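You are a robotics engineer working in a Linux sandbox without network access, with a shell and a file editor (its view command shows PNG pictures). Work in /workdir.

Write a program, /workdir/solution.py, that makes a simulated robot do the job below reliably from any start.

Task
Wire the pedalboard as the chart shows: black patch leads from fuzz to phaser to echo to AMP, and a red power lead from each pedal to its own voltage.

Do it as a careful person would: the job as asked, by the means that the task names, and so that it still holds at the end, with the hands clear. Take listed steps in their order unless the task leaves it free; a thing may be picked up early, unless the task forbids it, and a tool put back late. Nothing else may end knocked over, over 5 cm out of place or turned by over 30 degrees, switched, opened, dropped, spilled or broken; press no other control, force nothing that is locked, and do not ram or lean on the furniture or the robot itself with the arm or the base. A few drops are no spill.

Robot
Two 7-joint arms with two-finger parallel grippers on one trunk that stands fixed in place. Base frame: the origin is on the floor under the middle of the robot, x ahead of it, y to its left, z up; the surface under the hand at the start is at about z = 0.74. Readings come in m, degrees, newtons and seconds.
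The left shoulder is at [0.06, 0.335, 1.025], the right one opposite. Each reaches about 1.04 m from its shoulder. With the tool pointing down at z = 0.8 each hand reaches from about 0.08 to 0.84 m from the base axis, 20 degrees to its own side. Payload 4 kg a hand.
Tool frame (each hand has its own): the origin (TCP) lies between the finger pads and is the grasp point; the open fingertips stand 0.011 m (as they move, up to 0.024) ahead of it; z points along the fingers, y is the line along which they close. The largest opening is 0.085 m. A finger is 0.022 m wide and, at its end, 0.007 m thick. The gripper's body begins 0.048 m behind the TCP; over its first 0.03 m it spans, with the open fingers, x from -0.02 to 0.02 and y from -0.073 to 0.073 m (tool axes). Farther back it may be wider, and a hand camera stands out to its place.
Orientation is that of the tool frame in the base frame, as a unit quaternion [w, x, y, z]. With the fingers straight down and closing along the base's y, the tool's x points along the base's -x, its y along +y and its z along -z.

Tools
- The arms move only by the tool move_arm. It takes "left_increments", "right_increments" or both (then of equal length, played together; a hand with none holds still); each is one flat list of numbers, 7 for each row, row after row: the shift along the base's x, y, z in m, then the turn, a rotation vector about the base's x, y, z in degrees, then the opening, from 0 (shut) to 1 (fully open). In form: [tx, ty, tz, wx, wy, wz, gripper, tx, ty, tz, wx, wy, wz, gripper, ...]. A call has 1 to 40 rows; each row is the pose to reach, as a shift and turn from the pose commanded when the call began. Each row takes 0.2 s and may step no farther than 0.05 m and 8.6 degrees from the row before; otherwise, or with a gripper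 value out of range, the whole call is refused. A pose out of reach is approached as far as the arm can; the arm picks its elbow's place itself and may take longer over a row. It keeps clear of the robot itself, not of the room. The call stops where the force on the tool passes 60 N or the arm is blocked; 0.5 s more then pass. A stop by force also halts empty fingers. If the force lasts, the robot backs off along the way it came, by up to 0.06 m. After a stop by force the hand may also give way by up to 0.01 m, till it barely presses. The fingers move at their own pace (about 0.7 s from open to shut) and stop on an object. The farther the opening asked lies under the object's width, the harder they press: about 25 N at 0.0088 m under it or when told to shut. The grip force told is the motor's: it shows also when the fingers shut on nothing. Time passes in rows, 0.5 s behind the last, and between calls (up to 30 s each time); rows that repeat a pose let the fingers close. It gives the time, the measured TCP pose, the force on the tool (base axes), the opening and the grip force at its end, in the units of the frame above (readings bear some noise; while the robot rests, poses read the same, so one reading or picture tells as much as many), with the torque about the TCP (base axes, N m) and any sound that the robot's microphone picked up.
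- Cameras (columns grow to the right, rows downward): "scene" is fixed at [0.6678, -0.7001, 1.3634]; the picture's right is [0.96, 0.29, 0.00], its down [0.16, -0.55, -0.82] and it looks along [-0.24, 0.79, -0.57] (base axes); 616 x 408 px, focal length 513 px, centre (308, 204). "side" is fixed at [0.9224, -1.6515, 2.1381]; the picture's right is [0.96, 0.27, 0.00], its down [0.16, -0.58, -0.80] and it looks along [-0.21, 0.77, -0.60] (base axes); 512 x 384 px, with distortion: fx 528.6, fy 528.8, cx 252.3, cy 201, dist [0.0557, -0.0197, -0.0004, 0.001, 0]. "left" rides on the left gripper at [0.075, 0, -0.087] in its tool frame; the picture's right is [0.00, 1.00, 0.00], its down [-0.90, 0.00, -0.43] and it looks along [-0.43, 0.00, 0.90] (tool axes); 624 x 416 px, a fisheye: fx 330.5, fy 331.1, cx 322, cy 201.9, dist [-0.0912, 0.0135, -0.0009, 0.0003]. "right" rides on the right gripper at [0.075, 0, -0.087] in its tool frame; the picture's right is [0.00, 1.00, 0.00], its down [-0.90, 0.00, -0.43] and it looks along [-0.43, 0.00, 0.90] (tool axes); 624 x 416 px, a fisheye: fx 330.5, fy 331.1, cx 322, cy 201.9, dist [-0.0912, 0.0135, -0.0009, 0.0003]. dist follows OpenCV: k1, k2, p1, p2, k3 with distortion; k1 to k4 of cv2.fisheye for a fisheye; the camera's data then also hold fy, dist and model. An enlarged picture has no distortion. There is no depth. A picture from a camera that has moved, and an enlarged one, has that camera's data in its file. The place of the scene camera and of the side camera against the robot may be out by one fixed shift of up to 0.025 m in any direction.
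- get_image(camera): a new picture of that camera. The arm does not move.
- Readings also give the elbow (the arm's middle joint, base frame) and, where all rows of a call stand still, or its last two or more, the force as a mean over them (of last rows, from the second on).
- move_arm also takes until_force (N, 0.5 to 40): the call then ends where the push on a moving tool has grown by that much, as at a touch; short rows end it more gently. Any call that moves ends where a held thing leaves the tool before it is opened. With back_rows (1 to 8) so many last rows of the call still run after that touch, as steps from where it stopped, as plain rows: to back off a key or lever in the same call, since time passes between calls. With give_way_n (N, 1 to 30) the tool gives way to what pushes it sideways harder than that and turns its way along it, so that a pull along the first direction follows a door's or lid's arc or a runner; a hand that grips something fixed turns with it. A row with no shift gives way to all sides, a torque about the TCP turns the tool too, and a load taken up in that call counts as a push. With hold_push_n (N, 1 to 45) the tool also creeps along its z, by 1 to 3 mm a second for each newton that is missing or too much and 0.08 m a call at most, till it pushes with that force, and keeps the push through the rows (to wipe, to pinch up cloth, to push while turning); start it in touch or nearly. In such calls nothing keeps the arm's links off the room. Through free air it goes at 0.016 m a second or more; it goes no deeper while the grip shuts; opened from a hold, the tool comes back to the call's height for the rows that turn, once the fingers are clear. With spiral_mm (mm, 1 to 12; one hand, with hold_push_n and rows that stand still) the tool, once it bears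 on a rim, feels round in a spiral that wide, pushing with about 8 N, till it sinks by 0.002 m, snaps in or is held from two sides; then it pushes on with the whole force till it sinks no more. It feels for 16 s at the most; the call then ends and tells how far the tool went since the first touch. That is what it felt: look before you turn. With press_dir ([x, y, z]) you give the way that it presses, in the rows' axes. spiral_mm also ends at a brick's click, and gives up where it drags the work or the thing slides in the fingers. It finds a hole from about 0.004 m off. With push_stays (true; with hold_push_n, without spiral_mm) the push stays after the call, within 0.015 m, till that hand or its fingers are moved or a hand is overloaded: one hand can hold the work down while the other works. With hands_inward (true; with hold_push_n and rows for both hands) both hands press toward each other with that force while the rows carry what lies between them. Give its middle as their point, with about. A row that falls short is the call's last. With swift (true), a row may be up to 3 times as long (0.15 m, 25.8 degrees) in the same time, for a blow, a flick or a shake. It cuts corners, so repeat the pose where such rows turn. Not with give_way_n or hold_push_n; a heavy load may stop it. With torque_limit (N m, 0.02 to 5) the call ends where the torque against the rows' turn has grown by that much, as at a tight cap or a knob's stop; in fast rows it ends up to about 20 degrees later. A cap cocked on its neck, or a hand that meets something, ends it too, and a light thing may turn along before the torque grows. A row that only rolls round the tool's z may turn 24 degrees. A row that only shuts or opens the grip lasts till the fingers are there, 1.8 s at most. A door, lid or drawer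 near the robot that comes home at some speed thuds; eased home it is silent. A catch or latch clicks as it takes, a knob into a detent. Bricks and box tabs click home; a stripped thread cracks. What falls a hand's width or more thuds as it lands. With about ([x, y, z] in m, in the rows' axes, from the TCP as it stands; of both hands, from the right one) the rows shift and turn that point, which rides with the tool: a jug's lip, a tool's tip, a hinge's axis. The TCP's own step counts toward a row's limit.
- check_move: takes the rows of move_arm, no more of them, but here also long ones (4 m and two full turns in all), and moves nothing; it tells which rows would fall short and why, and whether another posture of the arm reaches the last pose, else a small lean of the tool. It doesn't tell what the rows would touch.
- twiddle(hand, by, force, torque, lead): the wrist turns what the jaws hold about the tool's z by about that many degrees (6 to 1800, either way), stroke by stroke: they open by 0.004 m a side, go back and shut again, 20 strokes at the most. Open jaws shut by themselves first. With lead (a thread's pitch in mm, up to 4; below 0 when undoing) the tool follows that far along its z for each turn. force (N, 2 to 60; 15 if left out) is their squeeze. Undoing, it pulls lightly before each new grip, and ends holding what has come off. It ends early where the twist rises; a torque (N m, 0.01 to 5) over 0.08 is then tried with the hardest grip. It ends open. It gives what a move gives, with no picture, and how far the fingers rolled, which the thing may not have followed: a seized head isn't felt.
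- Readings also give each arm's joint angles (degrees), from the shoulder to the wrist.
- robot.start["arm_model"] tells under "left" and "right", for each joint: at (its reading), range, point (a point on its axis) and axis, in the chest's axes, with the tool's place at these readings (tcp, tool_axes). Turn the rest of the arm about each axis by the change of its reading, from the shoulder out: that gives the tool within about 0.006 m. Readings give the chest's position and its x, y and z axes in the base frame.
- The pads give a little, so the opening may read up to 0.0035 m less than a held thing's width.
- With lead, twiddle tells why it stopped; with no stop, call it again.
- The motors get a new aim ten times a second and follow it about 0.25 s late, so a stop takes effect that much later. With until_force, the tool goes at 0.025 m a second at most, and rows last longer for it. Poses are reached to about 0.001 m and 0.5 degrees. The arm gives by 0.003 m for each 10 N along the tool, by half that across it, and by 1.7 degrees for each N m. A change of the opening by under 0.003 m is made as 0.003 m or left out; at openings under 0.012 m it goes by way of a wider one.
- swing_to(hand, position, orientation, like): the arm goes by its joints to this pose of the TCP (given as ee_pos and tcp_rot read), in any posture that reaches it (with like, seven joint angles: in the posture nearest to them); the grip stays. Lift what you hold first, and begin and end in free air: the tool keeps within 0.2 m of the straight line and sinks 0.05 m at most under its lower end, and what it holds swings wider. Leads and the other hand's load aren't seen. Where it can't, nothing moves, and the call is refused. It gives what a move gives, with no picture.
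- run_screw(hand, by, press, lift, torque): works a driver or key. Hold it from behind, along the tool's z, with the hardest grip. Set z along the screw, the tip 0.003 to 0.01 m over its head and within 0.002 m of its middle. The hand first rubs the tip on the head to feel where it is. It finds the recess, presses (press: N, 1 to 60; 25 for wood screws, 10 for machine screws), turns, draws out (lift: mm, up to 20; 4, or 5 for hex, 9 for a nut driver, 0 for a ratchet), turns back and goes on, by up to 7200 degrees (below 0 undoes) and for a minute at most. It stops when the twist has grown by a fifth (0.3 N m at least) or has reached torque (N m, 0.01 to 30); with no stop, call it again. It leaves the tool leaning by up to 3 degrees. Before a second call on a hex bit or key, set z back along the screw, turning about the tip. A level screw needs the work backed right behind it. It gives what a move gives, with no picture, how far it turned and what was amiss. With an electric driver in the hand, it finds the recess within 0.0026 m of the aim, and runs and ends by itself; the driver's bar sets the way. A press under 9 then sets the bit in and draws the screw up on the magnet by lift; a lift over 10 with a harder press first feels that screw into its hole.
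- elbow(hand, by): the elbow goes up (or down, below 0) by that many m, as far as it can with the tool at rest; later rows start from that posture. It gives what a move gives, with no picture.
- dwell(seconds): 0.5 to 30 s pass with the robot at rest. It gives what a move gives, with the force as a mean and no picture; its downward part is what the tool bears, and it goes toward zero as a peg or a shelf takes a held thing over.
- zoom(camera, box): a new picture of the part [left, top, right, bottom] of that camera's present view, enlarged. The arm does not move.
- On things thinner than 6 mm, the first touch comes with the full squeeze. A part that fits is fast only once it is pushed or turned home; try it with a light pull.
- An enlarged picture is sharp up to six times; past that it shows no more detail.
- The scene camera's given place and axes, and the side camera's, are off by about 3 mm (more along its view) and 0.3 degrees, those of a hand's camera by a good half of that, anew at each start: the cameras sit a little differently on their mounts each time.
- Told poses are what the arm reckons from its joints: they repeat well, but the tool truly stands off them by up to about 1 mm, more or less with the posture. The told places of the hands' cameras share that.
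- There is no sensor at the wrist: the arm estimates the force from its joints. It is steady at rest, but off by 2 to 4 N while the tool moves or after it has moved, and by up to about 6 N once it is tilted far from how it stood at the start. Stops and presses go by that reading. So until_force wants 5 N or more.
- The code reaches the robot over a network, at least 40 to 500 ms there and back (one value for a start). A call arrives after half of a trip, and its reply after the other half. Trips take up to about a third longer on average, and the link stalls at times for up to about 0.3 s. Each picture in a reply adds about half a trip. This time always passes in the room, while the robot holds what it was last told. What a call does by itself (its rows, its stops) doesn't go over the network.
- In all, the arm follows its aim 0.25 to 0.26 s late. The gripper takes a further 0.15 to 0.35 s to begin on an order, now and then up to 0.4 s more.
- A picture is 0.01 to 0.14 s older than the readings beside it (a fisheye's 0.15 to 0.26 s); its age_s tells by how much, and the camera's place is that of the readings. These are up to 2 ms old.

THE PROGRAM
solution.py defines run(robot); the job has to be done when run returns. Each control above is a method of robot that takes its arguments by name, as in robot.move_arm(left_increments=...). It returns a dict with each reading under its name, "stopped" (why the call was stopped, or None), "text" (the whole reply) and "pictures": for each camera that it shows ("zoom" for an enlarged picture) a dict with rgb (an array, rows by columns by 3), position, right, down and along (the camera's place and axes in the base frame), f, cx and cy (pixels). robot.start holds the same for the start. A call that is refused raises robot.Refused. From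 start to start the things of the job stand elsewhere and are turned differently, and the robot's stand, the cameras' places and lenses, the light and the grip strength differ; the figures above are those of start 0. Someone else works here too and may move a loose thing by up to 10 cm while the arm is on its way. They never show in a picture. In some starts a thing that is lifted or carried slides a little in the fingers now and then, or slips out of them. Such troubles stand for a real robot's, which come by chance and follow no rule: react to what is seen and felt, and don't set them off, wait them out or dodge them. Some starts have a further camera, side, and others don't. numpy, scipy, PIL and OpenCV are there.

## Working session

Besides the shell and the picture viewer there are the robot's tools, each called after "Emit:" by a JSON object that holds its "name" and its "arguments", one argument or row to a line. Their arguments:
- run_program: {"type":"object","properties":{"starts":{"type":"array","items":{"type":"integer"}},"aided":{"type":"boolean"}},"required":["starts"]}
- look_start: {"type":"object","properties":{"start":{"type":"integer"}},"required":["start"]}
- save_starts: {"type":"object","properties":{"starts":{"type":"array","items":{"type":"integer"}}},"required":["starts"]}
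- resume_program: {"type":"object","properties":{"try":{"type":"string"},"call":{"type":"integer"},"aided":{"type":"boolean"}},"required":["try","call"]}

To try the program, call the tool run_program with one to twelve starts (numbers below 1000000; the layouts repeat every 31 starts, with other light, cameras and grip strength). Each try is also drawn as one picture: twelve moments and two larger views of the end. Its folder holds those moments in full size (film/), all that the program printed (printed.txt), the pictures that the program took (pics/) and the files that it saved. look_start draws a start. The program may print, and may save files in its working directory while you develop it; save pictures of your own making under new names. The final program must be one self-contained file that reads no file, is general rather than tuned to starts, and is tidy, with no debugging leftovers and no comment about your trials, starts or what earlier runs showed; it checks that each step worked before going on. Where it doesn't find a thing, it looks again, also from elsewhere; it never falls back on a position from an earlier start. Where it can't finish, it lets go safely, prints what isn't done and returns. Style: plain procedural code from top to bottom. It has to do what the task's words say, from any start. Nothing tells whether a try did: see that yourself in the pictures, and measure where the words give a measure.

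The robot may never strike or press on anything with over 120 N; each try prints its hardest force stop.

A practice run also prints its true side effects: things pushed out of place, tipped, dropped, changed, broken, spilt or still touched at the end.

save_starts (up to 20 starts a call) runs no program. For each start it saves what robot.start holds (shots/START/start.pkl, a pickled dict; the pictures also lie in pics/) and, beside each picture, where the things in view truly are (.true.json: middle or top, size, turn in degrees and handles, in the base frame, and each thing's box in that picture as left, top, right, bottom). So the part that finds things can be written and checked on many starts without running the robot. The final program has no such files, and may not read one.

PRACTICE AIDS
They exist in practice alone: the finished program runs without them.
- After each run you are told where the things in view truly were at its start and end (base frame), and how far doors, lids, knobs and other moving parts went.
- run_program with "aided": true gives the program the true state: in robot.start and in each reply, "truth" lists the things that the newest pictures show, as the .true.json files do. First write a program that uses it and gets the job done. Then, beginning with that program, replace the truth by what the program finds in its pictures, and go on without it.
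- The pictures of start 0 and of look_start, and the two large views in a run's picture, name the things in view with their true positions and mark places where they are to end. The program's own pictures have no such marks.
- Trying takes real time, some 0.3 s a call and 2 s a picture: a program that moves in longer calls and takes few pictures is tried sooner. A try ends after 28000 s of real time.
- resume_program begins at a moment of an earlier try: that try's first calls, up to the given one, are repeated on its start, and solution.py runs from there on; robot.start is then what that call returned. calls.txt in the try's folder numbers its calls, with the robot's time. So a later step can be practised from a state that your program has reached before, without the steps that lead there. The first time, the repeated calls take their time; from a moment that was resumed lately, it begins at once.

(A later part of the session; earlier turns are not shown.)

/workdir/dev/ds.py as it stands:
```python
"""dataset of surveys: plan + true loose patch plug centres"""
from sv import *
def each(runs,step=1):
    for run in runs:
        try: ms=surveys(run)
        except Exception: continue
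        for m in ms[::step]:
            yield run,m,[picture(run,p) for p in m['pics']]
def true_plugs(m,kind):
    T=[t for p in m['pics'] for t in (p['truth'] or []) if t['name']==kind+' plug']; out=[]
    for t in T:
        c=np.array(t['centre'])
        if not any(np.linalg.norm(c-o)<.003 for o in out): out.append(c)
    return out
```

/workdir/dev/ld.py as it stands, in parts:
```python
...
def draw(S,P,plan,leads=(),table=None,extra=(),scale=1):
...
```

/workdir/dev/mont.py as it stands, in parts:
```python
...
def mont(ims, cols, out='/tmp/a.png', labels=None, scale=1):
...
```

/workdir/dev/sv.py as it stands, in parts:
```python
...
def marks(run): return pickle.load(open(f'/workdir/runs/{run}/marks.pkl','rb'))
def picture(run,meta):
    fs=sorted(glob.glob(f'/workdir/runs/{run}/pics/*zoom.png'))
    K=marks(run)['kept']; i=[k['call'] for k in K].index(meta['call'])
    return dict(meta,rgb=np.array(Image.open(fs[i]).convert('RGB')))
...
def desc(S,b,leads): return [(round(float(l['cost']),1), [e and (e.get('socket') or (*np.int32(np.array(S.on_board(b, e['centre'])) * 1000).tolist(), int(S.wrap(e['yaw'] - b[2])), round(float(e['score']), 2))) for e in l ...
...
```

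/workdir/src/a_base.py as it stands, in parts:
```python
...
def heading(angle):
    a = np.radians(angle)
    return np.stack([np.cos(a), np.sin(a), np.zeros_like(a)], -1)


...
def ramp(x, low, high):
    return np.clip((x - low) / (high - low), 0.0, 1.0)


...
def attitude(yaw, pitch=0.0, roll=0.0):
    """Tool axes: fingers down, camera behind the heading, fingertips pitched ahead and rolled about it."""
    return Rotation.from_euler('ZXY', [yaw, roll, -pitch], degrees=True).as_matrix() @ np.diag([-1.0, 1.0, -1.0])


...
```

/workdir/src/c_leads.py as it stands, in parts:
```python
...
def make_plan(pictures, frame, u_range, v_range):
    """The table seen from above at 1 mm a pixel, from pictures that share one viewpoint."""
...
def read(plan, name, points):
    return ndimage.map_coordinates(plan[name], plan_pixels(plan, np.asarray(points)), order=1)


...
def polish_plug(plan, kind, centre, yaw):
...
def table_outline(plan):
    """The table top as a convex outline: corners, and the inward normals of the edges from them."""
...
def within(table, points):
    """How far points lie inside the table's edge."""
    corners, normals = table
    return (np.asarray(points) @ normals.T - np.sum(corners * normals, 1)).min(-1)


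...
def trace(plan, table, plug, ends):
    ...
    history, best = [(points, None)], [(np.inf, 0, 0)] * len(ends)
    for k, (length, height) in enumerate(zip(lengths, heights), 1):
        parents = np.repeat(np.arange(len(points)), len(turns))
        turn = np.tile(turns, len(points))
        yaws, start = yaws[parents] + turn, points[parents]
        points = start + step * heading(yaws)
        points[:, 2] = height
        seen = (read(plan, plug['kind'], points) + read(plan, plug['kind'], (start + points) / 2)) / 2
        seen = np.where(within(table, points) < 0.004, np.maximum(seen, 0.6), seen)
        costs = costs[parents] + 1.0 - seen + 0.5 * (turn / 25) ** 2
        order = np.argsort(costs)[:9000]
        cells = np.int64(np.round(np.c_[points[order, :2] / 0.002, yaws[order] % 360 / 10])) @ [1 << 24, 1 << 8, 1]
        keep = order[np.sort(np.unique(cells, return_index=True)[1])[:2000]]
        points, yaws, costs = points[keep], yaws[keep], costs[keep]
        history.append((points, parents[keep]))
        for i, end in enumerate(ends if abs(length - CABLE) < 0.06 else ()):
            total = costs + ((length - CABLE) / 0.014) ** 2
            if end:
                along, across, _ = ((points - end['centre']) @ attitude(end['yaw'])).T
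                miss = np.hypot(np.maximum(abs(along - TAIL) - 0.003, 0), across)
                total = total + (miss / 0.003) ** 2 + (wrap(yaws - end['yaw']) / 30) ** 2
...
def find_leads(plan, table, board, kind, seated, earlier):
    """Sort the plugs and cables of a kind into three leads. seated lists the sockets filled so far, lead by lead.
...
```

View /tmp/a.png

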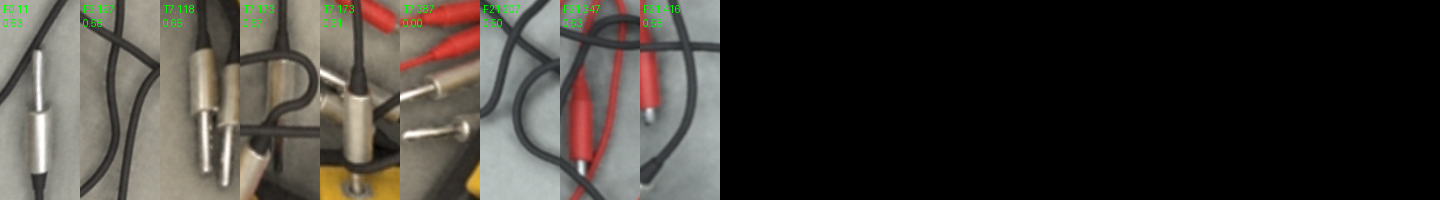

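```bash
cd /workdir; python3 - <<'E'
s=open('src/c_leads.py').read()
old=s[s.index("        seen = np.where(within(table, points) < 0.004"):s.index("        keep = order[")]
new='''        beyond = 0.004 - within(table, points)
        seen = np.where(beyond > 0, np.maximum(seen, 0.7 - 0.4 * ramp(beyond, 0.03, 0.08)), seen)
        costs = costs[parents] + 1.0 - seen + np.where(beyond > 0, 0.25, 0.5) * (turn / 25) ** 2
        order = np.argsort(costs)[:12000]
        grain = np.where(beyond[order] > 0, 2.0, 1.0)[:, None]
        cells = np.int64(np.round(np.c_[points[order, :2] / 0.002, yaws[order] % 360 / 10] / grain) * grain) @ [1 << 24, 1 << 8, 1]
'''
s=s.replace(old,new)
open('src/c_leads.py','w').write(s)
E
cd dev; cat > ev2.py <<'E'
from ds import *
S=lib(); ims=[];lab=[];n=0;t0=time.time()
def pairs(m,kind):
    out=[]
    for p in m['pics']:
        T=p['truth'] or []
        for i,t in enumerate(T[:-2]):
            if t['name']==kind+' lead' and T[i+1]['name']==T[i+2]['name']==kind+' plug': out.append([np.array(T[i+k]['centre']) for k in (1,2)])
    return out
for run,m,P in each(sys.argv[2:],int(sys.argv[1])):
    if run=='011_start7' and m['call']>165: continue
    b=m['board']; plan=S.make_plan(P,b,(-0.1,0.64),(-0.03,0.34)); tab=m['table'] or S.table_outline(plan)
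    k='patch' if sum(map(len,m['seated']['patch']))<6 and not any(m['seated']['power']) else 'power'
    L,mg=S.find_leads(plan,tab,b,k,m['seated'][k],m['earlier'][k])[:2]; n+=1; bad=0
    for a in pairs(m,k):
        ok=any(all(e for e in l['ends']) and min(max(np.linalg.norm((e['centre']-c)[:2]) for e,c in zip(l['ends'],o)) for o in (a,a[::-1]))<.018 for l in L)
        bad+=not ok
    if bad or mg<6 or max(l['cost'] for l in L)>16: print(run,m['call'],'BAD'*bool(bad),desc(S,b,L),round(mg,1))
    if bad: ims.append(draw(S,P,plan,L,tab)); lab.append(f'{run} {m["call"]}')
print(n,'surveys',time.time()-t0)
if ims: mont(ims[:6],2,labels=lab[:6])
E
python3 ev2.py 1 011_start0 011_start3 > /tmp/o1 & python3 ev2.py 1 011_start7 011_start21 | cut -c1-230; wait; cut -c1-230 /tmp/o1
cat > ev3.py <<'E'
from ds import *
S=lib()
for run in sys.argv[1:]:
    c=[]
    for m in marks(run)['marks']:
        if m['tag']!='close': continue
        plug=m['plug']; frame=(*plug['centre'][:2],plug['yaw']+90.); plan=S.make_plan([picture(run,m['pics'][0])],frame,(-.065,.065),(-.05,.05))
        q=S.polish_plug(plan,plug['kind'],plug['centre'],plug['yaw']); k=q['kind']
        T=[np.array(t['centre']) for t in m['pics'][0]['truth'] or [] if t['name']==k+' plug']; off=.01 if k=='patch' else -.00025
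        e=min([((q['centre']+off*S.heading(q['yaw'])-t)@S.attitude(q['yaw'])*[-1000,1000,1])[:2] for t in T]+[np.array([99,99])],key=np.linalg.norm)
        c.append('%s%.2f'%(k[1],q['score'])+('(%.0f,%.0f)'%tuple(e) if np.linalg.norm(e)<12 else ''))
    print(run,' '.join(c))
E
python3 ev3.py 011_start0 011_start3 011_start7 011_start21
```

```text
011_start7 40 BAD [(3.9, ['FUZZ OUT', (130, 247, -127, 0.99)]), (7.5, [(84, 165, -94, 0.97), (88, 130, -92, 0.97)]), (15.0, [(191, 77, -104, 0.99), None])] 5.5
011_start7 72 BAD [(10.3, ['FUZZ OUT', (107, 26, 14, 0.67)]), (16.0, [(88, 132, -97, 0.89), None]), (7.9, [(191, 77, -104, 0.99), (84, 166, -94, 0.83)])] 8.5
011_start7 88 BAD [(5.2, ['FUZZ OUT', (137, 138, -52, 0.95)]), (22.0, [(169, 19, -117, 0.63), None]), (7.5, [(63, 43, -105, 0.77), (51, 78, -107, 0.85)])] 6.9
011_start7 118 BAD [(7.2, ['FUZZ OUT', 'PHASER IN']), (7.9, [(57, 43, -108, 0.79), (48, 75, -104, 0.79)]), (22.5, [(168, 19, -117, 0.65), None])] 50.0
011_start21 112 BAD [(16.5, ['FUZZ OUT', None]), (0.4, [(227, 279, -88, 0.95), (224, 245, -88, 0.91)]), (2.0, [(211, 68, -94, 0.88), (208, 102, -96, 0.86)])] 10.0
011_start21 127 BAD [(13.4, ['FUZZ OUT', None]), (0.6, [(170, 223, -98, 0.92), (173, 188, -98, 0.89)]), (15.9, [(183, 45, -106, 0.8), None])] 7.6
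011_start21 135 BAD [(13.9, ['FUZZ OUT', None]), (16.3, [(183, 44, -103, 0.8), None]), (0.7, [(175, 188, -97, 0.9), (171, 223, -97, 0.96)])] 7.5
011_start21 145 BAD [(14.6, ['FUZZ OUT', (101, 29, -1, 0.41)]), (0.4, [(171, 222, -98, 0.96), (174, 188, -98, 0.91)]), (16.0, [(182, 44, -107, 0.85), None])] 0.9
011_start21 155 BAD [(14.4, ['FUZZ OUT', None]), (0.7, [(175, 188, -97, 0.89), (171, 223, -98, 0.92)]), (17.1, [(184, 44, -101, 0.79), None])] 9.8
011_start21 183 BAD [(14.2, ['FUZZ OUT', None]), (6.2, ['PHASER OUT', (249, 252, -128, 0.94)]), (25.4, [(199, 14, -102, 0.56), None])] 0.3
011_start21 195 BAD [(14.6, ['FUZZ OUT', None]), (6.9, ['PHASER OUT', (250, 251, -133, 0.94)]), (10.4, [(195, 131, -96, 0.83), (191, 28, -60, 0.78)])] 0.2
011_start21 207 BAD [(14.9, ['FUZZ OUT', None]), (8.9, ['PHASER OUT', (280, 165, -93, 0.84)]), (3.6, [(191, 27, -60, 0.78), (195, 131, -95, 0.79)])] 0.3
011_start21 234 BAD [(14.4, ['FUZZ OUT', None]), (7.4, ['PHASER OUT', 'ECHO IN']), (4.2, [(190, 30, -63, 0.75), (195, 131, -96, 0.81)])] 0.1
011_start21 261 BAD [(13.7, ['FUZZ OUT', None]), (9.0, ['PHASER OUT', 'ECHO IN']), (7.2, ['AMP', (217, 47, 37, 0.79)])] 0.3
011_start21 267 BAD [(13.8, ['FUZZ OUT', None]), (8.6, ['PHASER OUT', 'ECHO IN']), (8.5, ['AMP', (218, 49, 36, 0.72)])] 0.2
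011_start21 273 BAD [(13.9, ['FUZZ OUT', None]), (9.2, ['PHASER OUT', 'ECHO IN']), (7.7, ['AMP', (216, 45, 37, 0.75)])] 0.2
011_start21 286 BAD [(13.6, ['FUZZ OUT', None]), (9.1, ['PHASER OUT', 'ECHO IN']), (8.2, ['AMP', (247, 121, 76, 0.82)])] 0.5
011_start21 298 BAD [(13.7, ['FUZZ OUT', None]), (7.1, ['PHASER OUT', 'ECHO IN']), (6.6, ['AMP', (219, 163, 89, 0.82)])] 0.5
011_start21 326 BAD [(13.6, ['FUZZ OUT', None]), (8.4, ['PHASER OUT', 'ECHO IN']), (45.0, ['AMP', 'ECHO OUT'])] 0.3
011_start21 347 BAD [(2.9, ['SUPPLY 9V', (242, 252, 138, 0.98)]), (7.3, [(306, 50, 67, 0.94), (319, 18, 67, 0.93)]), (14.9, [(411, 58, 75, 0.42), (386, 87, 75, 0.78)])] 8.9
011_start21 369 BAD [(3.5, ['SUPPLY 9V', 'FUZZ 9V']), (7.5, [(306, 50, 67, 0.94), (319, 18, 67, 0.93)]), (14.4, [(411, 58, 75, 0.43), (385, 87, 77, 0.78)])] 50.0
011_start21 381 BAD [(3.3, ['SUPPLY 9V', 'FUZZ 9V']), (18.3, [(394, 51, 78, 0.57), None]), (18.5, [(362, 157, 109, 0.99), None])] 50.0
011_start21 403  [(3.5, ['SUPPLY 9V', 'FUZZ 9V']), (16.0, ['PHASER 18V', None]), (13.5, [(385, 43, 50, 0.93), (266, 110, 73, 0.66)])] 3.8
34 surveys 92.72679829597473
011_start0 345  [(5.1, ['SUPPLY 9V', 'FUZZ 9V']), (17.6, ['SUPPLY 18V', (282, 99, 7, 0.93)]), (2.4, [(315, 144, 83, 0.79), (312, 130, 84, 0.76)])] 4.1
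011_start0 367  [(5.4, ['SUPPLY 9V', 'FUZZ 9V']), (45.0, ['SUPPLY 18V', 'PHASER 18V']), (1.5, [(311, 130, 85, 0.84), (315, 145, 81, 0.83)])] 50.0
011_start0 379  [(5.1, ['SUPPLY 9V', 'FUZZ 9V']), (45.0, ['SUPPLY 18V', 'PHASER 18V']), (3.7, [(311, 195, 73, 1.0), (313, 133, 68, 1.0)])] 50.0
011_start0 401  [(5.1, ['SUPPLY 9V', 'FUZZ 9V']), (45.0, ['SUPPLY 18V', 'PHASER 18V']), (2.2, ['ECHO 12V', (305, 194, 89, 1.0)])] 8.8
011_start0 423  [(5.2, ['SUPPLY 9V', 'FUZZ 9V']), (45.0, ['SUPPLY 18V', 'PHASER 18V']), (3.2, ['ECHO 12V', 'SUPPLY 12V'])] 50.0
45 surveys 119.1368055343628
011_start0 a0.85(0,0) a0.79(1,1) a0.71(-0,0) a0.70(-1,4) a0.71(2,3) a0.83(0,-0) a0.90(1,0) a0.90(2,1) a0.77(1,1) a0.87(1,-0) a0.87(1,-0) a0.78(0,-3) o0.80(4,0) o0.88(3,2) o0.68 o0.79 o0.78(3,-1) o0.78(3,1)
011_start3 a0.84(-2,-1) a0.96(-2,-1) a0.96(-3,0) a0.85(-1,4) a0.86(-3,1) a0.70(1,-3) a0.71(1,-2) a0.71(1,-1) o0.79(2,-2) o0.85(-0,-1) o1.00 o0.81 o0.73(3,-2) o0.78(2,-1)
011_start7 a0.89(1,1) a0.94(4,0) a0.82(2,1) a0.84(-1,-0) o0.75(6,1) o0.84(3,-0) o0.78(5,1) o0.73(6,2) o0.77(3,2) o0.79(4,1) o0.79(3,2) o0.78(4,1) o0.79(4,2) o0.87(4,0) o0.79 o0.75
011_start21 a0.79(1,0) a0.82(1,1) a0.87(1,1) a0.79(1,0) a0.74(1,1) a0.77(1,3) a0.88(1,-2) a0.88(1,-2) a0.67(-4,-0) o0.79(-0,-0) o0.90(2,-0) o0.87 o0.84 o0.81(3,-0) o0.76(4,-0)
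```

```bash
cd /workdir; wc src/*.py; cat src/a_base.py src/b_board.py
```

```text
  239  1291 10199 src/a_base.py
   77   517  4086 src/b_board.py
  233  1729 13074 src/c_leads.py
  226  1648 12430 src/d_plan.py
  251  1589 13522 src/e_act.py
 1026  6774 53311 total
"""Wire the pedalboard: three black patch leads, then three red power leads."""
import cv2
import numpy as np
from scipy import ndimage, optimize
from scipy.spatial.transform import Rotation

UP = np.array([0.0, 0.0, 1.0])
TABLE = 0.74
JACK_Z = TABLE + 0.046
BOX_Z = (TABLE + 0.030, TABLE + 0.070)

# The board's frame: u runs along the sockets from FUZZ IN, v points out of their face.
PEDALS = (0.034, 0.154, 0.434)
SOCKETS = {
    'FUZZ 9V': 0.034, 'FUZZ OUT': 0.068,
    'PHASER IN': 0.120, 'PHASER 18V': 0.154, 'PHASER OUT': 0.188,
    'SUPPLY 9V': 0.243, 'SUPPLY 12V': 0.277, 'SUPPLY 18V': 0.311, 'AMP': 0.345,
    'ECHO IN': 0.400, 'ECHO 12V': 0.434, 'ECHO OUT': 0.468,
}
WIRING = {
    'patch': (('FUZZ OUT', 'PHASER IN'), ('PHASER OUT', 'ECHO IN'), ('ECHO OUT', 'AMP')),
    'power': (('FUZZ 9V', 'SUPPLY 9V'), ('PHASER 18V', 'SUPPLY 18V'), ('ECHO 12V', 'SUPPLY 12V')),
}

# A plug is placed by the middle of its 30 mm barrel; its cable begins TAIL behind that.
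PLUGS = {'patch': {'radius': 0.0065, 'tip': 0.045, 'cable': 0.0045},
         'power': {'radius': 0.0055, 'tip': 0.0245, 'cable': 0.0032}}
BARREL, TAIL, CABLE = 0.015, 0.025, 0.30

SHOULDER = {'left': np.array([0.06, 0.335, 1.025]), 'right': np.array([0.06, -0.335, 1.025])}
PARKED = {'left': np.array([0.22, 0.62, 1.14]), 'right': np.array([0.30, -0.68, 1.14])}
UPPER_ARM, FOREARM, HAND = 0.421, 0.314, 0.3095
CAMERA = np.array([0.075, 0.0, -0.087])
OPENING, FINGERTIP = 0.085, 0.024
HOVER, CARRY, STAND_OFF = 0.065, 0.024, 0.017

now = {}
lenses = {}


# ---------------------------------------------------------------- geometry

def heading(angle):
    a = np.radians(angle)
    return np.stack([np.cos(a), np.sin(a), np.zeros_like(a)], -1)


def bearing(d):
    return np.degrees(np.arctan2(d[..., 1], d[..., 0]))


def wrap(angle):
    return (angle + 180.0) % 360.0 - 180.0


def ramp(x, low, high):
    return np.clip((x - low) / (high - low), 0.0, 1.0)


def place(board, u, v, z):
    """Base-frame points for board coordinates; a board is (x, y, yaw)."""
    u, v, z = (np.asarray(a, float)[..., None] for a in (u, v, z))
    return np.array([board[0], board[1], 0.0]) + u * heading(board[2] - 90.0) - v * heading(board[2]) + z * UP


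def on_board(board, points):
    d = np.asarray(points) - np.array([board[0], board[1], 0.0])
    return d @ heading(board[2] - 90.0), -d @ heading(board[2])


def attitude(yaw, pitch=0.0, roll=0.0):
    """Tool axes: fingers down, camera behind the heading, fingertips pitched ahead and rolled about it."""
    return Rotation.from_euler('ZXY', [yaw, roll, -pitch], degrees=True).as_matrix() @ np.diag([-1.0, 1.0, -1.0])


def project(picture, points):
    d = np.asarray(points, float) - np.asarray(picture['position'])
    x, y, z = (d @ np.asarray(picture[axis]) for axis in ('right', 'down', 'along'))
    if picture.get('model') == 'fisheye':
        r = np.hypot(x, y) + 1e-12
        t = np.arctan2(r, z)
        scale = t * np.polyval([*picture['dist'][::-1], 1.0], t * t) / r
    else:
        scale = 1.0 / np.maximum(z, 1e-6)
        if picture.get('dist') is not None:
            k1, k2 = picture['dist'][:2]
            scale = scale * np.polyval([k2, k1, 1.0], np.minimum((x * x + y * y) * scale ** 2, 2.0))
    return np.stack([picture['f'] * x * scale + picture['cx'],
                     picture.get('fy', picture['f']) * y * scale + picture['cy']], -1)


def sample(picture, image, points, outside=0.0):
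    """An image's values where a grid of points shows in the picture."""
    pixels = np.float32(np.clip(project(picture, points), -1e4, 1e4))
    return cv2.remap(image, pixels[..., 0], pixels[..., 1], cv2.INTER_LINEAR, borderValue=(outside,) * 4)


# ---------------------------------------------------------------- moving

def note(reply):
    now.update(reply)
    return reply


def tool_pose(hand):
    w, x, y, z = now[hand + '_tcp_rot']
    return np.array(now[hand + '_ee_pos']), Rotation.from_quat([x, y, z, w]).as_matrix()


def tool_angles(hand):
    yaw, roll, pitch = Rotation.from_matrix(tool_pose(hand)[1] @ np.diag([-1.0, 1.0, -1.0])).as_euler('ZXY', degrees=True)
    return np.array([yaw, -pitch, roll])


def reach_margin(hand, position, axes):
    """How far (m) the wrist is inside the arm's working range; negative outside it."""
    d = position - HAND * axes[:, 2] - SHOULDER[hand]
    span = np.linalg.norm(d)
    margin = min(0.728 - span, span - 0.248)
    if margin < 0:
        return margin
    lift = UP - d * d[2] / span ** 2
    bend = np.arccos((span ** 2 + FOREARM ** 2 - UPPER_ARM ** 2) / (2 * span * FOREARM))
    forearm = np.cos(bend) * d / span - np.sin(bend) * lift / np.linalg.norm(lift)
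    return min(margin, 0.004 * (115.0 - np.degrees(np.arccos(np.clip(forearm @ axes[:, 2], -1, 1)))))


def middle_yaw(hand, position):
    return bearing(position - SHOULDER[hand]) + (20.0 if hand == 'right' else -20.0)


def wound_yaw(hand, position, yaw):
    """The yaw, counted so that turning to it keeps the last joint away from its stop."""
    middle = middle_yaw(hand, position)
    return middle + wrap(yaw - middle)


def rows_to(hand, poses, gap):
    position, axes = tool_pose(hand)
    rows = []
    for p, angles in poses:
        turn = Rotation.from_matrix(attitude(*angles) @ axes.T).as_rotvec(degrees=True)
        rows += [*(p - position), *turn, min(gap / OPENING, 1.0)]
    return {hand + '_increments': [float(x) for x in rows]}


def route(hand, stops, step, turn):
    """Poses in small steps from where the hand is through the stops, each a position and three angles."""
    position, angles = tool_pose(hand)[0], tool_angles(hand)
    angles[0] = wound_yaw(hand, position, angles[0])
    poses = []
    for goal, goal_angles in stops:
        goal_angles = np.array([wound_yaw(hand, goal, goal_angles[0]), *goal_angles[1:]])
        count = int(max(np.linalg.norm(goal - position) / step, np.linalg.norm(goal_angles - angles) / turn)) + 1
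        for t in np.arange(1, count + 1) / count:
            poses.append((position + t * (goal - position), angles + t * (goal_angles - angles)))
        position, angles = goal, goal_angles
    return poses


def go(robot, hand, stops, gap, step=0.04, turn=8.0, settle=1, **options):
    """Move through the stops; tell whether the hand arrived."""
    poses = route(hand, stops, step, turn)
    poses += poses[-1:] * settle
    for first in range(0, len(poses), 20):
        part = poses[first:first + 20]
        reply = note(robot.move_arm(**rows_to(hand, part, gap), **options))
        if reply['stopped'] or np.linalg.norm(tool_pose(hand)[0] - part[-1][0]) > 0.006:
            log('go failed', hand, part[-1], tool_pose(hand)[0], now[hand + '_joint angles'], brief(reply))  #D
            return False
    return True


def nudge(robot, hand, shift, gap, rows=1, **options):
    """Shift the aim from where it was last commanded, as is needed in contact."""
    flat = [float(x) for k in range(1, rows + 1) for x in (*(shift * k / rows), 0, 0, 0, gap / OPENING)]
    return note(robot.move_arm(**{hand + '_increments': flat}, **options))


def can_follow(robot, hand, stops):
    poses = route(hand, stops, 0.12, 35.0)[:40]
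    reply = robot.check_move(**rows_to(hand, poses, 0.03))
    if 'fall short' in reply['text']: log('check_move', reply['text'][:400])  #D
    return 'fall short' not in reply['text']


def flip_wrist(robot, hand):
    """Take the wrist's mirrored posture, in which it turns freely both ways from straight ahead."""
    outward = tool_pose(hand)[0] - SHOULDER[hand]
    raised = SHOULDER[hand] + 0.40 * heading(bearing(outward)) + 0.13 * UP
    go(robot, hand, [(raised, (0, 0, 0))], 0.0, settle=0)
    side = np.sign(SHOULDER[hand][1])
    for x, y, swivel in ((0.46, 0.20, -55), (0.50, 0.22, -65), (0.44, 0.14, -45), (0.42, 0.24, -80)):
        pose = dict(hand=hand, position=[x, side * y, 1.15], orientation=[0, 0, 1, 0])
        for postures in (['mirrored'], ['plain', 'mirrored']):
            try:
                for posture in postures:
                    wrist = [-157, -90, -35] if posture == 'mirrored' else [23, 90, 145]
                    note(robot.swing_to(like=[-20, 25, swivel, 70] + wrist, **pose))
            except robot.Refused:
                log('swing refused', hand, x, postures)  #D
                continue
            if now[hand + '_joint angles'][5] < 0:
                return True
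    return False


def mount(hand, picture):
    """A hand camera's place and axes in its tool frame."""
    position, axes = tool_pose(hand)
    found = {axis: np.asarray(picture[axis]) @ axes for axis in ('right', 'down', 'along')}
    return dict(picture, position=(picture['position'] - position) @ axes, fix=np.zeros(3), **found)


def zoom_on(robot, hand, points):
    """An enlarged picture of the part of the hand camera's view that holds the points."""
    position, axes = tool_pose(hand)
    lens = lenses[hand]
    pixels = project(lens, (np.asarray(points) - position) @ axes)
    size = np.array(lens['rgb'].shape[1::-1])
    side = np.clip(np.ptp(pixels, axis=0).max(), 110, size.min())
    corner = np.clip((pixels.min(0) + pixels.max(0) - side) / 2, 0, size - side)
    picture = note(robot.zoom(camera=hand, box=[int(x) for x in (*corner, *(corner + side))]))['pictures']['zoom']
    return keep(dict(picture, position=picture['position'] + axes @ lens['fix']), hand)  #D
    return dict(picture, position=picture['position'] + axes @ lens['fix'])


def true_camera(robot, hand):
    """Correct the camera's place by where it sees the slit between the shut fingers."""
    position, axes = tool_pose(hand)
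    z, y = np.mgrid[-0.03:0.03:0.0001, -0.012:0.012:0.0001]
    grid = position + np.dstack([np.full_like(z, 0.011), y, z]) @ axes.T
    picture = zoom_on(robot, hand, grid[::599, ::239].reshape(-1, 3))
    across = ndimage.gaussian_filter1d(sample(picture, np.float32(picture['rgb']).mean(2), grid)[280:440].mean(0), 4)
    slit = (np.minimum(np.roll(across, 22), np.roll(across, -22)) - across)[70:170]
    if slit.max() > 0.2 * across.max():
        lenses[hand]['fix'][1] -= y[0, 70 + slit.argmax()]
    log('camera', hand, lenses[hand]['fix'], slit.max() / across.max())  #D


# ---------------------------------------------------------------- the board

def pedal_colours(rgb):
    """How red (fuzz), yellow (phaser) and blue (echo) each pixel is."""
    c = cv2.GaussianBlur(np.float32(rgb), (0, 0), 1.0)
    r, g, b = np.moveaxis(c / (c.sum(2, keepdims=True) + 30), 2, 0)
    red = ramp(r - g, 0.15, 0.28) * ramp(g - b, 0.14, 0.08)
    yellow = ramp(g - b, 0.12, 0.22) * ramp(r - g, -0.03, 0.02) * ramp(r - g, 0.24, 0.17)
    blue = ramp(b - r, 0.12, 0.2) * ramp(g - r, 0.06, 0.12)
    return np.float32(np.dstack([red, yellow, blue]))


def spot_board(pictures):
    """Search the whole workspace for the three pedals in their row; gives the board and a score."""
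    cell = 0.008
    y, x = np.mgrid[-0.9:0.9:cell, -0.2:1.4:cell]
    grid = np.dstack([x, y, np.full_like(x, BOX_Z[1])])
    plan = sum(sample(p, pedal_colours(p['rgb']), grid) for p in pictures)
    dy, dx = np.mgrid[-36:37, -36:37] * cell
    best = (0.0, None)
    for yaw in np.arange(-180.0, 180.0, 3.0):
        u, v = on_board((0, 0, yaw), np.dstack([dx, dy, 0 * dx]))
        score = 0
        for k, middle in enumerate(PEDALS):
            far = np.maximum(abs(u + 0.234 - middle), abs(v))
            top, around = far < 0.047, (far > 0.06) & (far < 0.085) & (v < 0.05)
            kernel = np.float32(top / top.sum() - 0.5 * around / around.sum())
            score = score + np.sqrt(np.maximum(cv2.filter2D(plan[..., k], -1, kernel, borderType=cv2.BORDER_CONSTANT), 0))
        at = np.unravel_index(score.argmax(), score.shape)
        if score[at] > best[0]:
            best = (score[at], np.array([*place((x[at], y[at], yaw), -0.234, 0.05, 0)[:2], yaw]))
    return best[1], best[0]


def outline_match(board, views, reach):
    """How well each pedal's outline follows the edge of its colour, from 0 to 1."""
    scores = np.zeros(3)
    for k, middle in enumerate(PEDALS):
        u, v, z = np.meshgrid([middle - 0.0495, middle + 0.0495], [-0.0995, -0.0005], BOX_Z)
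        corners = place(board, u.ravel(), v.ravel(), z.ravel())
        total, count = 0.0, 0.0
        for picture, colours in views:
            hull = cv2.convexHull(np.float32(project(picture, corners)))[:, 0]
            edges = np.roll(hull, -1, 0) - hull
            lengths = np.linalg.norm(edges, axis=1) + 1e-6
            inward = edges[:, ::-1] * [-1, 1] / lengths[:, None] * reach
            along = hull[:, None] + edges[:, None] * np.linspace(0.1, 0.9, 14)[:, None]
            inner, outer = (ndimage.map_coordinates(colours[k], (along + side * inward[:, None]).T[::-1], order=1, cval=np.nan)
                            for side in (1, -1))
            total += np.nansum((inner - outer) * lengths)
            count += np.sum(np.isfinite(inner - outer) * lengths)
        scores[k] = total / max(count, 2000.0)
    return scores


def fit_board(pictures, board):
    """Refine the board's pose on the pedals' outlines; gives it with the worst pedal's match."""
    colours = [pedal_colours(p['rgb']) for p in pictures]
    for reach, move in ((20.0, 0.02), (7.0, 0.006), (2.5, 0.002)):
        views = [(p, [cv2.GaussianBlur(c[..., k], (0, 0), reach * 0.7) for k in range(3)]) for p, c in zip(pictures, colours)]
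        simplex = np.vstack([board, board + np.diag([move, move, 200 * move])])
        board = optimize.minimize(lambda b: -outline_match(b, views, reach).sum(), board, method='Nelder-Mead',
                                  options=dict(initial_simplex=simplex, maxfev=110, xatol=1e-4, fatol=1e-4)).x
    return board, outline_match(board, views, 5.0).min()


def lookout(board, u):
    """A pose of the right hand from which its camera sees the table in front of the board."""
    options = []
    for v in np.arange(0.14, 0.36, 0.03):
        angles = (board[2], np.degrees(np.arctan2(v, 0.44)) - 29.5, 0.0)
        axes = attitude(*angles)
        position = place(board, u, v, TABLE + 0.44) - axes @ CAMERA
        options.append((min(reach_margin('right', position, axes), 0.06) - 0.1 * v, position, angles))
    return max(options, key=lambda option: option[0])[1:]
```

```bash
cd /workdir; cat src/c_leads.py
```

```text
# ---------------------------------------------------------------- the leads

def lead_marks(rgb):
    """Per pixel of a plan at 1 mm: black cable, red lead, brightness against the ground, and bare table."""
    c = np.float32(rgb)
    ground = np.float32(cv2.medianBlur(rgb, 41)) + 4
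    light, pale = c.max(2), c.min(2)
    share = c / (c.sum(2, keepdims=True) + 30)
    red = ramp(share[..., 0] - share[..., 1], 0.08, 0.28) * ramp(share[..., 1] - share[..., 2], 0.13, 0.08)
    dip = 1 - light / np.minimum(cv2.morphologyEx(light, cv2.MORPH_CLOSE, np.ones((17, 17))) + 4, 1.1 * ground.max(2))
    grey = (pale > 0.7 * np.percentile(pale, 75)) & (share[..., 0] - share[..., 2] < 0.1)
    green = share[..., 1] - np.maximum(share[..., 0], share[..., 2]) > 0.04
    return {'patch': ramp(dip, 0.25, 0.65), 'power': red, 'bare': np.float32(grey | green),
            'light': c[..., 1] / cv2.dilate(ground[..., 1], np.ones((31, 31)))}


def make_plan(pictures, frame, u_range, v_range):
    """The table seen from above at 1 mm a pixel, from pictures that share one viewpoint."""
    v, u = np.mgrid[v_range[0]:v_range[1]:0.001, u_range[0]:u_range[1]:0.001]
    grid = place(frame, u, v, TABLE + 0.005)
    plan = {'frame': frame, 'corner': (u_range[0], v_range[0]), 'eye': np.array(pictures[0]['position'])}
    depth = np.zeros(u.shape)
    for picture in pictures:
        pixels = np.float32(project(picture, grid))
        inside = np.minimum(pixels, np.array(picture['rgb'].shape[1::-1]) - 1 - pixels).min(2)
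        rgb = cv2.remap(picture['rgb'], pixels[..., 0], pixels[..., 1], cv2.INTER_LINEAR, borderMode=cv2.BORDER_REPLICATE)
        for name, mark in lead_marks(rgb).items():
            plan[name] = np.float32(np.where(inside > depth, mark, plan.get(name, 0.0)))
        depth = np.maximum(depth, inside)
    plan['seen'] = np.float32(depth > 0)
    return plan


def plan_pixels(plan, points):
    """Where points show on the plan: along the line of sight down to its level."""
    eye = plan['eye']
    flat = eye + (points - eye) * (eye[2] - TABLE - 0.005) / (eye[2] - points[..., 2:])
    u, v = on_board(plan['frame'], flat)
    return np.array([v - plan['corner'][1], u - plan['corner'][0]]) * 1000


def read(plan, name, points):
    return ndimage.map_coordinates(plan[name], plan_pixels(plan, np.asarray(points)), order=1)


def plug_score(plan, kind, centres, yaws):
    """How much the plan looks like a plug with its barrel at each centre, pointing along each yaw."""
    ahead, aside = heading(yaws)[:, None, None], heading(yaws + 90.0)[:, None, None]

    def spots(name, along, across, up=0.0):
        along, across = np.array(along)[:, None, None], np.array(across)[:, None]
        return read(plan, name, centres[:, None, None] + (along * ahead + across * aside + up * UP) / 1000)

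    def mean(*where):
        return spots(*where).mean((1, 2))

    def ridge(along, middle, side):
        top, flanks = spots('light', along, middle).max(2), []
        for rim in (spots('light', along, s * np.array(side)).min(2) for s in (-1, 1)):
            flanks.append(ramp(top - rim, 0.04, 0.22) * (0.35 + 0.65 * ramp(rim / np.clip(top, 0.5, 1.0), 0.36, 0.5)))
        return np.sqrt(flanks[0] * flanks[1]).mean(1)

    barrel, pin = (-12, -7, -2, 3, 8, 12), (20, 26, 32, 38, 42)
    if kind == 'power':
        body = mean('power', barrel, (-4, 0, 4))
        tail = mean('power', (-20, -25, -30), (0,))
        clear = 1 - (mean('power', (17, 20), (-4, 0, 4), 3) + mean('power', (17, 20), (-4, 0, 4), -3)) / 2
        waist = 1 - mean('power', (-26, -30), (-5, 5))
        flanks = 1 - mean('power', barrel, (-7.5, 7.5))
        return body ** 1.5 * np.sqrt(tail * clear * waist * flanks) * (0.8 + 0.2 * ridge((18, 21), (0,), (4,)))
    boot = mean('patch', (-17, -18.5), (-2.8, 0, 2.8), 2) ** 1.5 * mean('patch', (-22, -26, -30), (0,))
    metal = ramp(mean('light', (-13, -11), (-2, 0, 2), 5), 0.35, 0.75) * (1 - mean('power', barrel + pin, (0,)))
    body = ridge(barrel, (-3, 0, 3), (7, 8.5))
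    dull = ramp(mean('light', pin, (-8, 8)) - mean('light', pin, (-2, 0, 2)), 0.04, 0.2) * (1 - mean('patch', (50, 54), (-3, 0, 3)))
    return np.sqrt(boot * metal * body * (0.15 + 0.85 * np.maximum(ridge(pin, (-1.2, 1.2), (3.5, 5)), 0.8 * dull)))


def polish_plug(plan, kind, centre, yaw):
    for move in (0.0016, 0.0016, 0.0008, 0.0004):
        dx, dy, turn = (g.ravel() for g in np.mgrid[-2:3, -2:3, -2:3])
        centres, yaws = centre + np.c_[dx, dy, 0 * dx] * move, yaw + turn * move * 2000
        scores = plug_score(plan, kind, centres, yaws)
        centre, yaw = centres[scores.argmax()], yaws[scores.argmax()]
    return {'kind': kind, 'centre': centre, 'yaw': wrap(yaw), 'score': scores.max()}


def find_plugs(plan, kind, board):
    """The plugs of a kind that lie on the table, likeliest first."""
    thick = cv2.blur(plan[kind], (5, 5)) > (0.75 if kind == 'power' else 0.6)
    v, u = np.array(np.nonzero(thick[::2, ::2])) * 0.002 + np.array(plan['corner'])[::-1, None]
    seeds = place(plan['frame'], u, v, TABLE + PLUGS[kind]['radius'])
    yaws = np.tile(np.arange(0.0, 360.0, 10.0), len(seeds))
    centres = np.repeat(seeds, 36, 0) + (0.019 if kind == 'patch' else 0.0) * heading(yaws)
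    u, v = on_board(board, centres)
    scores = plug_score(plan, kind, centres, yaws) * ((v > 0.014) | (abs(u - 0.234) > 0.28))
    plugs = []
    for _ in range(14):
        if scores.max(initial=0) < 0.25:
            break
        best = scores.argmax()
        plug = polish_plug(plan, kind, centres[best], yaws[best])
        scores[np.linalg.norm(centres - centres[best], axis=1) < 0.009] = 0
        offsets = [(plug['centre'] - p['centre']) @ attitude(p['yaw']) for p in plugs]
        if not any(abs(d[0]) < 0.03 and abs(d[1]) < 0.008 for d in offsets):
            plugs.append(plug)
    return sorted(plugs, key=lambda p: -p['score'])


def table_outline(plan):
    """The table top as a convex outline: corners, and the inward normals of the edges from them."""
    labels = ndimage.label(ndimage.binary_opening(plan['bare'] > 0.5, iterations=2))[0]
    v, u = np.mgrid[0.03:0.12:0.005, 0.05:0.45:0.005]
    row, column = np.int32(plan_pixels(plan, place(plan['frame'], u, v, TABLE)))
    top = np.isin(labels, labels[row, column]) & (labels > 0)
    hull = cv2.approxPolyDP(cv2.convexHull(cv2.findNonZero(np.uint8(top))), 2.0, True)[:, 0] / 1000 + plan['corner']
    corners = place(plan['frame'], hull[:, 0], hull[:, 1], 0.0)
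    normals = heading(bearing(np.roll(corners, -1, 0) - corners) + 90.0)
    return corners, normals * np.sign(np.sum((corners.mean(0) - corners) * normals, 1))[:, None]


def within(table, points):
    """How far points lie inside the table's edge."""
    corners, normals = table
    return (np.asarray(points) @ normals.T - np.sum(corners * normals, 1)).min(-1)


def seated_plug(board, kind, socket):
    return {'kind': kind, 'centre': place(board, SOCKETS[socket], BARREL + 0.001, JACK_Z), 'yaw': board[2], 'socket': socket}


def cable_heights(first, second, lengths):
    """A cable lies on the table but for the stretch that hangs down from a seated plug."""
    lift = np.zeros_like(lengths)
    for plug, distance in ((first, lengths), (second, CABLE - lengths)):
        if plug and 'socket' in plug:
            t = ramp(distance, 0.0, 0.14)
            lift = np.maximum(lift, 1 - t * t * (3 - 2 * t))
    return TABLE + 0.003 + lift * (JACK_Z - TABLE - 0.003)


def trace(plan, table, plug, ends):
    """Follow a plug's cable. Gives a cost and a path to each of the ends; an end of None stands for any place."""
    step, turns = 0.005, np.array([0.0, -6, 6, -13, 13, -22, 22, -34, 34])
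    lengths = np.arange(1, 73) * step
    heights = cable_heights(plug, ends[0], lengths)
    points, yaws, costs = (plug['centre'] - TAIL * heading(plug['yaw']))[None], np.array([plug['yaw'] + 180.0]), np.zeros(1)
    history, best = [(points, None)], [(np.inf, 0, 0)] * len(ends)
    for k, (length, height) in enumerate(zip(lengths, heights), 1):
        parents = np.repeat(np.arange(len(points)), len(turns))
        turn = np.tile(turns, len(points))
        yaws, start = yaws[parents] + turn, points[parents]
        points = start + step * heading(yaws)
        points[:, 2] = height
        seen = (read(plan, plug['kind'], points) + read(plan, plug['kind'], (start + points) / 2)) / 2
        beyond = 0.004 - within(table, points)
        seen = np.where(beyond > 0, np.maximum(seen, 0.7 - 0.4 * ramp(beyond, 0.03, 0.08)), seen)
        costs = costs[parents] + 1.0 - seen + np.where(beyond > 0, 0.25, 0.5) * (turn / 25) ** 2
        order = np.argsort(costs)[:12000]
        grain = np.where(beyond[order] > 0, 2.0, 1.0)[:, None]
        cells = np.int64(np.round(np.c_[points[order, :2] / 0.002, yaws[order] % 360 / 10] / grain) * grain) @ [1 << 24, 1 << 8, 1]
        keep = order[np.sort(np.unique(cells, return_index=True)[1])[:2000]]
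        points, yaws, costs = points[keep], yaws[keep], costs[keep]
        history.append((points, parents[keep]))
        for i, end in enumerate(ends if abs(length - CABLE) < 0.06 else ()):
            total = costs + ((length - CABLE) / 0.014) ** 2
            if end:
                along, across, _ = ((points - end['centre']) @ attitude(end['yaw'])).T
                miss = np.hypot(np.maximum(abs(along - TAIL) - 0.003, 0), across)
                total = total + (miss / 0.003) ** 2 + (wrap(yaws - end['yaw']) / 30) ** 2
            best[i] = min(best[i], (total.min(), k, total.argmin()))
    found = []
    for cost, k, index in best:
        path = []
        for points, parents in history[k::-1]:
            path.append(points[index])
            index = 0 if parents is None else parents[index]
        found.append((min(cost, 45.0), np.array(path[::-1])))
    return found


def overlap(first, second):
    if first['path'] is None or second['path'] is None:
        return 0.0
    gaps = np.linalg.norm(first['path'][:, None, :2] - second['path'][:, :2], axis=2).min(1)
    return 0.3 * ramp(gaps, 0.004, 0.0025).sum()


def pair_doubt(first, second, earlier):
    """Plugs more likely share a lead if they did so in these places before, or else lie side by side."""
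    ends = np.array([first['centre'], second['centre']])
    doubt = 2.0 * ramp(abs(np.linalg.norm(ends[0] - ends[1]) - 0.035), 0.003, 0.015)
    doubt += 2.0 * ramp(abs(wrap(first['yaw'] - second['yaw'])), 8.0, 30.0)
    for before in earlier:
        for order in (before, before[::-1]):
            doubt = min(doubt, 4.0 * ramp(np.linalg.norm(ends - order, axis=1), 0.004, 0.03).sum() - 3.0)
    return doubt


def find_leads(plan, table, board, kind, seated, earlier):
    """Sort the plugs and cables of a kind into three leads. seated lists the sockets filled so far, lead by lead.

    A lead has two ends (None where one can't be seen) and the path of its cable. Also gives by how much
    the next best reading, with another mate for a half-connected lead, is worse."""
    known = [[seated_plug(board, kind, socket) for socket in sockets] for sockets in seated if sockets]
    loose = 6 - sum(map(len, known))
    plugs = [p for p in find_plugs(plan, kind, board) if p['score'] > 0.4 and within(table, p['centre']) > -0.015][:loose + 2]
    weak = [15 * max(0.0, 0.8 - p['score']) for p in plugs] + [9.0]
    groups = []
    for ends in known:
        mates = ends[1:] or plugs + [None]
        groups.append([{'ends': [ends[0], mate], 'path': path, 'uses': {i} if mate and not ends[1:] else set(),
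                        'cost': cost + (0 if ends[1:] else weak[i])}
                       for i, (mate, (cost, path)) in enumerate(zip(mates, trace(plan, table, ends[0], mates)))])
    if len(known) < 3:
        traces = [trace(plan, table, plug, plugs + [None]) for plug in plugs]
        fresh = [{'ends': [None, None], 'path': None, 'uses': set(), 'cost': 45.0}]
        for i, plug in enumerate(plugs):
            fresh.append({'ends': [plug, None], 'path': traces[i][-1][1], 'uses': {i}, 'cost': traces[i][-1][0] + weak[i] + weak[-1]})
            for j in range(i):
                a, b = (i, j) if traces[i][j][0] < traces[j][i][0] else (j, i)
                cost = traces[a][b][0] + weak[i] + weak[j] + pair_doubt(plugs[i], plugs[j], earlier)
                fresh.append({'ends': [plugs[a], plugs[b]], 'path': traces[a][b][1], 'uses': {i, j}, 'cost': cost})
        groups += [fresh[:1] + sorted(fresh[1:], key=lambda lead: lead['cost'])[:18]] * (3 - len(known))
    readings = [(0.0, [])]
    for group in groups:
        readings = [(cost + lead['cost'] + sum(overlap(lead, other) for other in leads), leads + [lead])
                    for cost, leads in readings for lead in group if not any(lead['uses'] & other['uses'] for other in leads)]
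        readings = sorted(readings, key=lambda reading: reading[0])[:150]
    cost, leads = readings[0]
    rivals = [c for c, others in readings if any(a['uses'] != b['uses'] for a, b in zip(leads[:len(known)], others))]
    return leads, min(rivals, default=cost + 50.0) - cost
```

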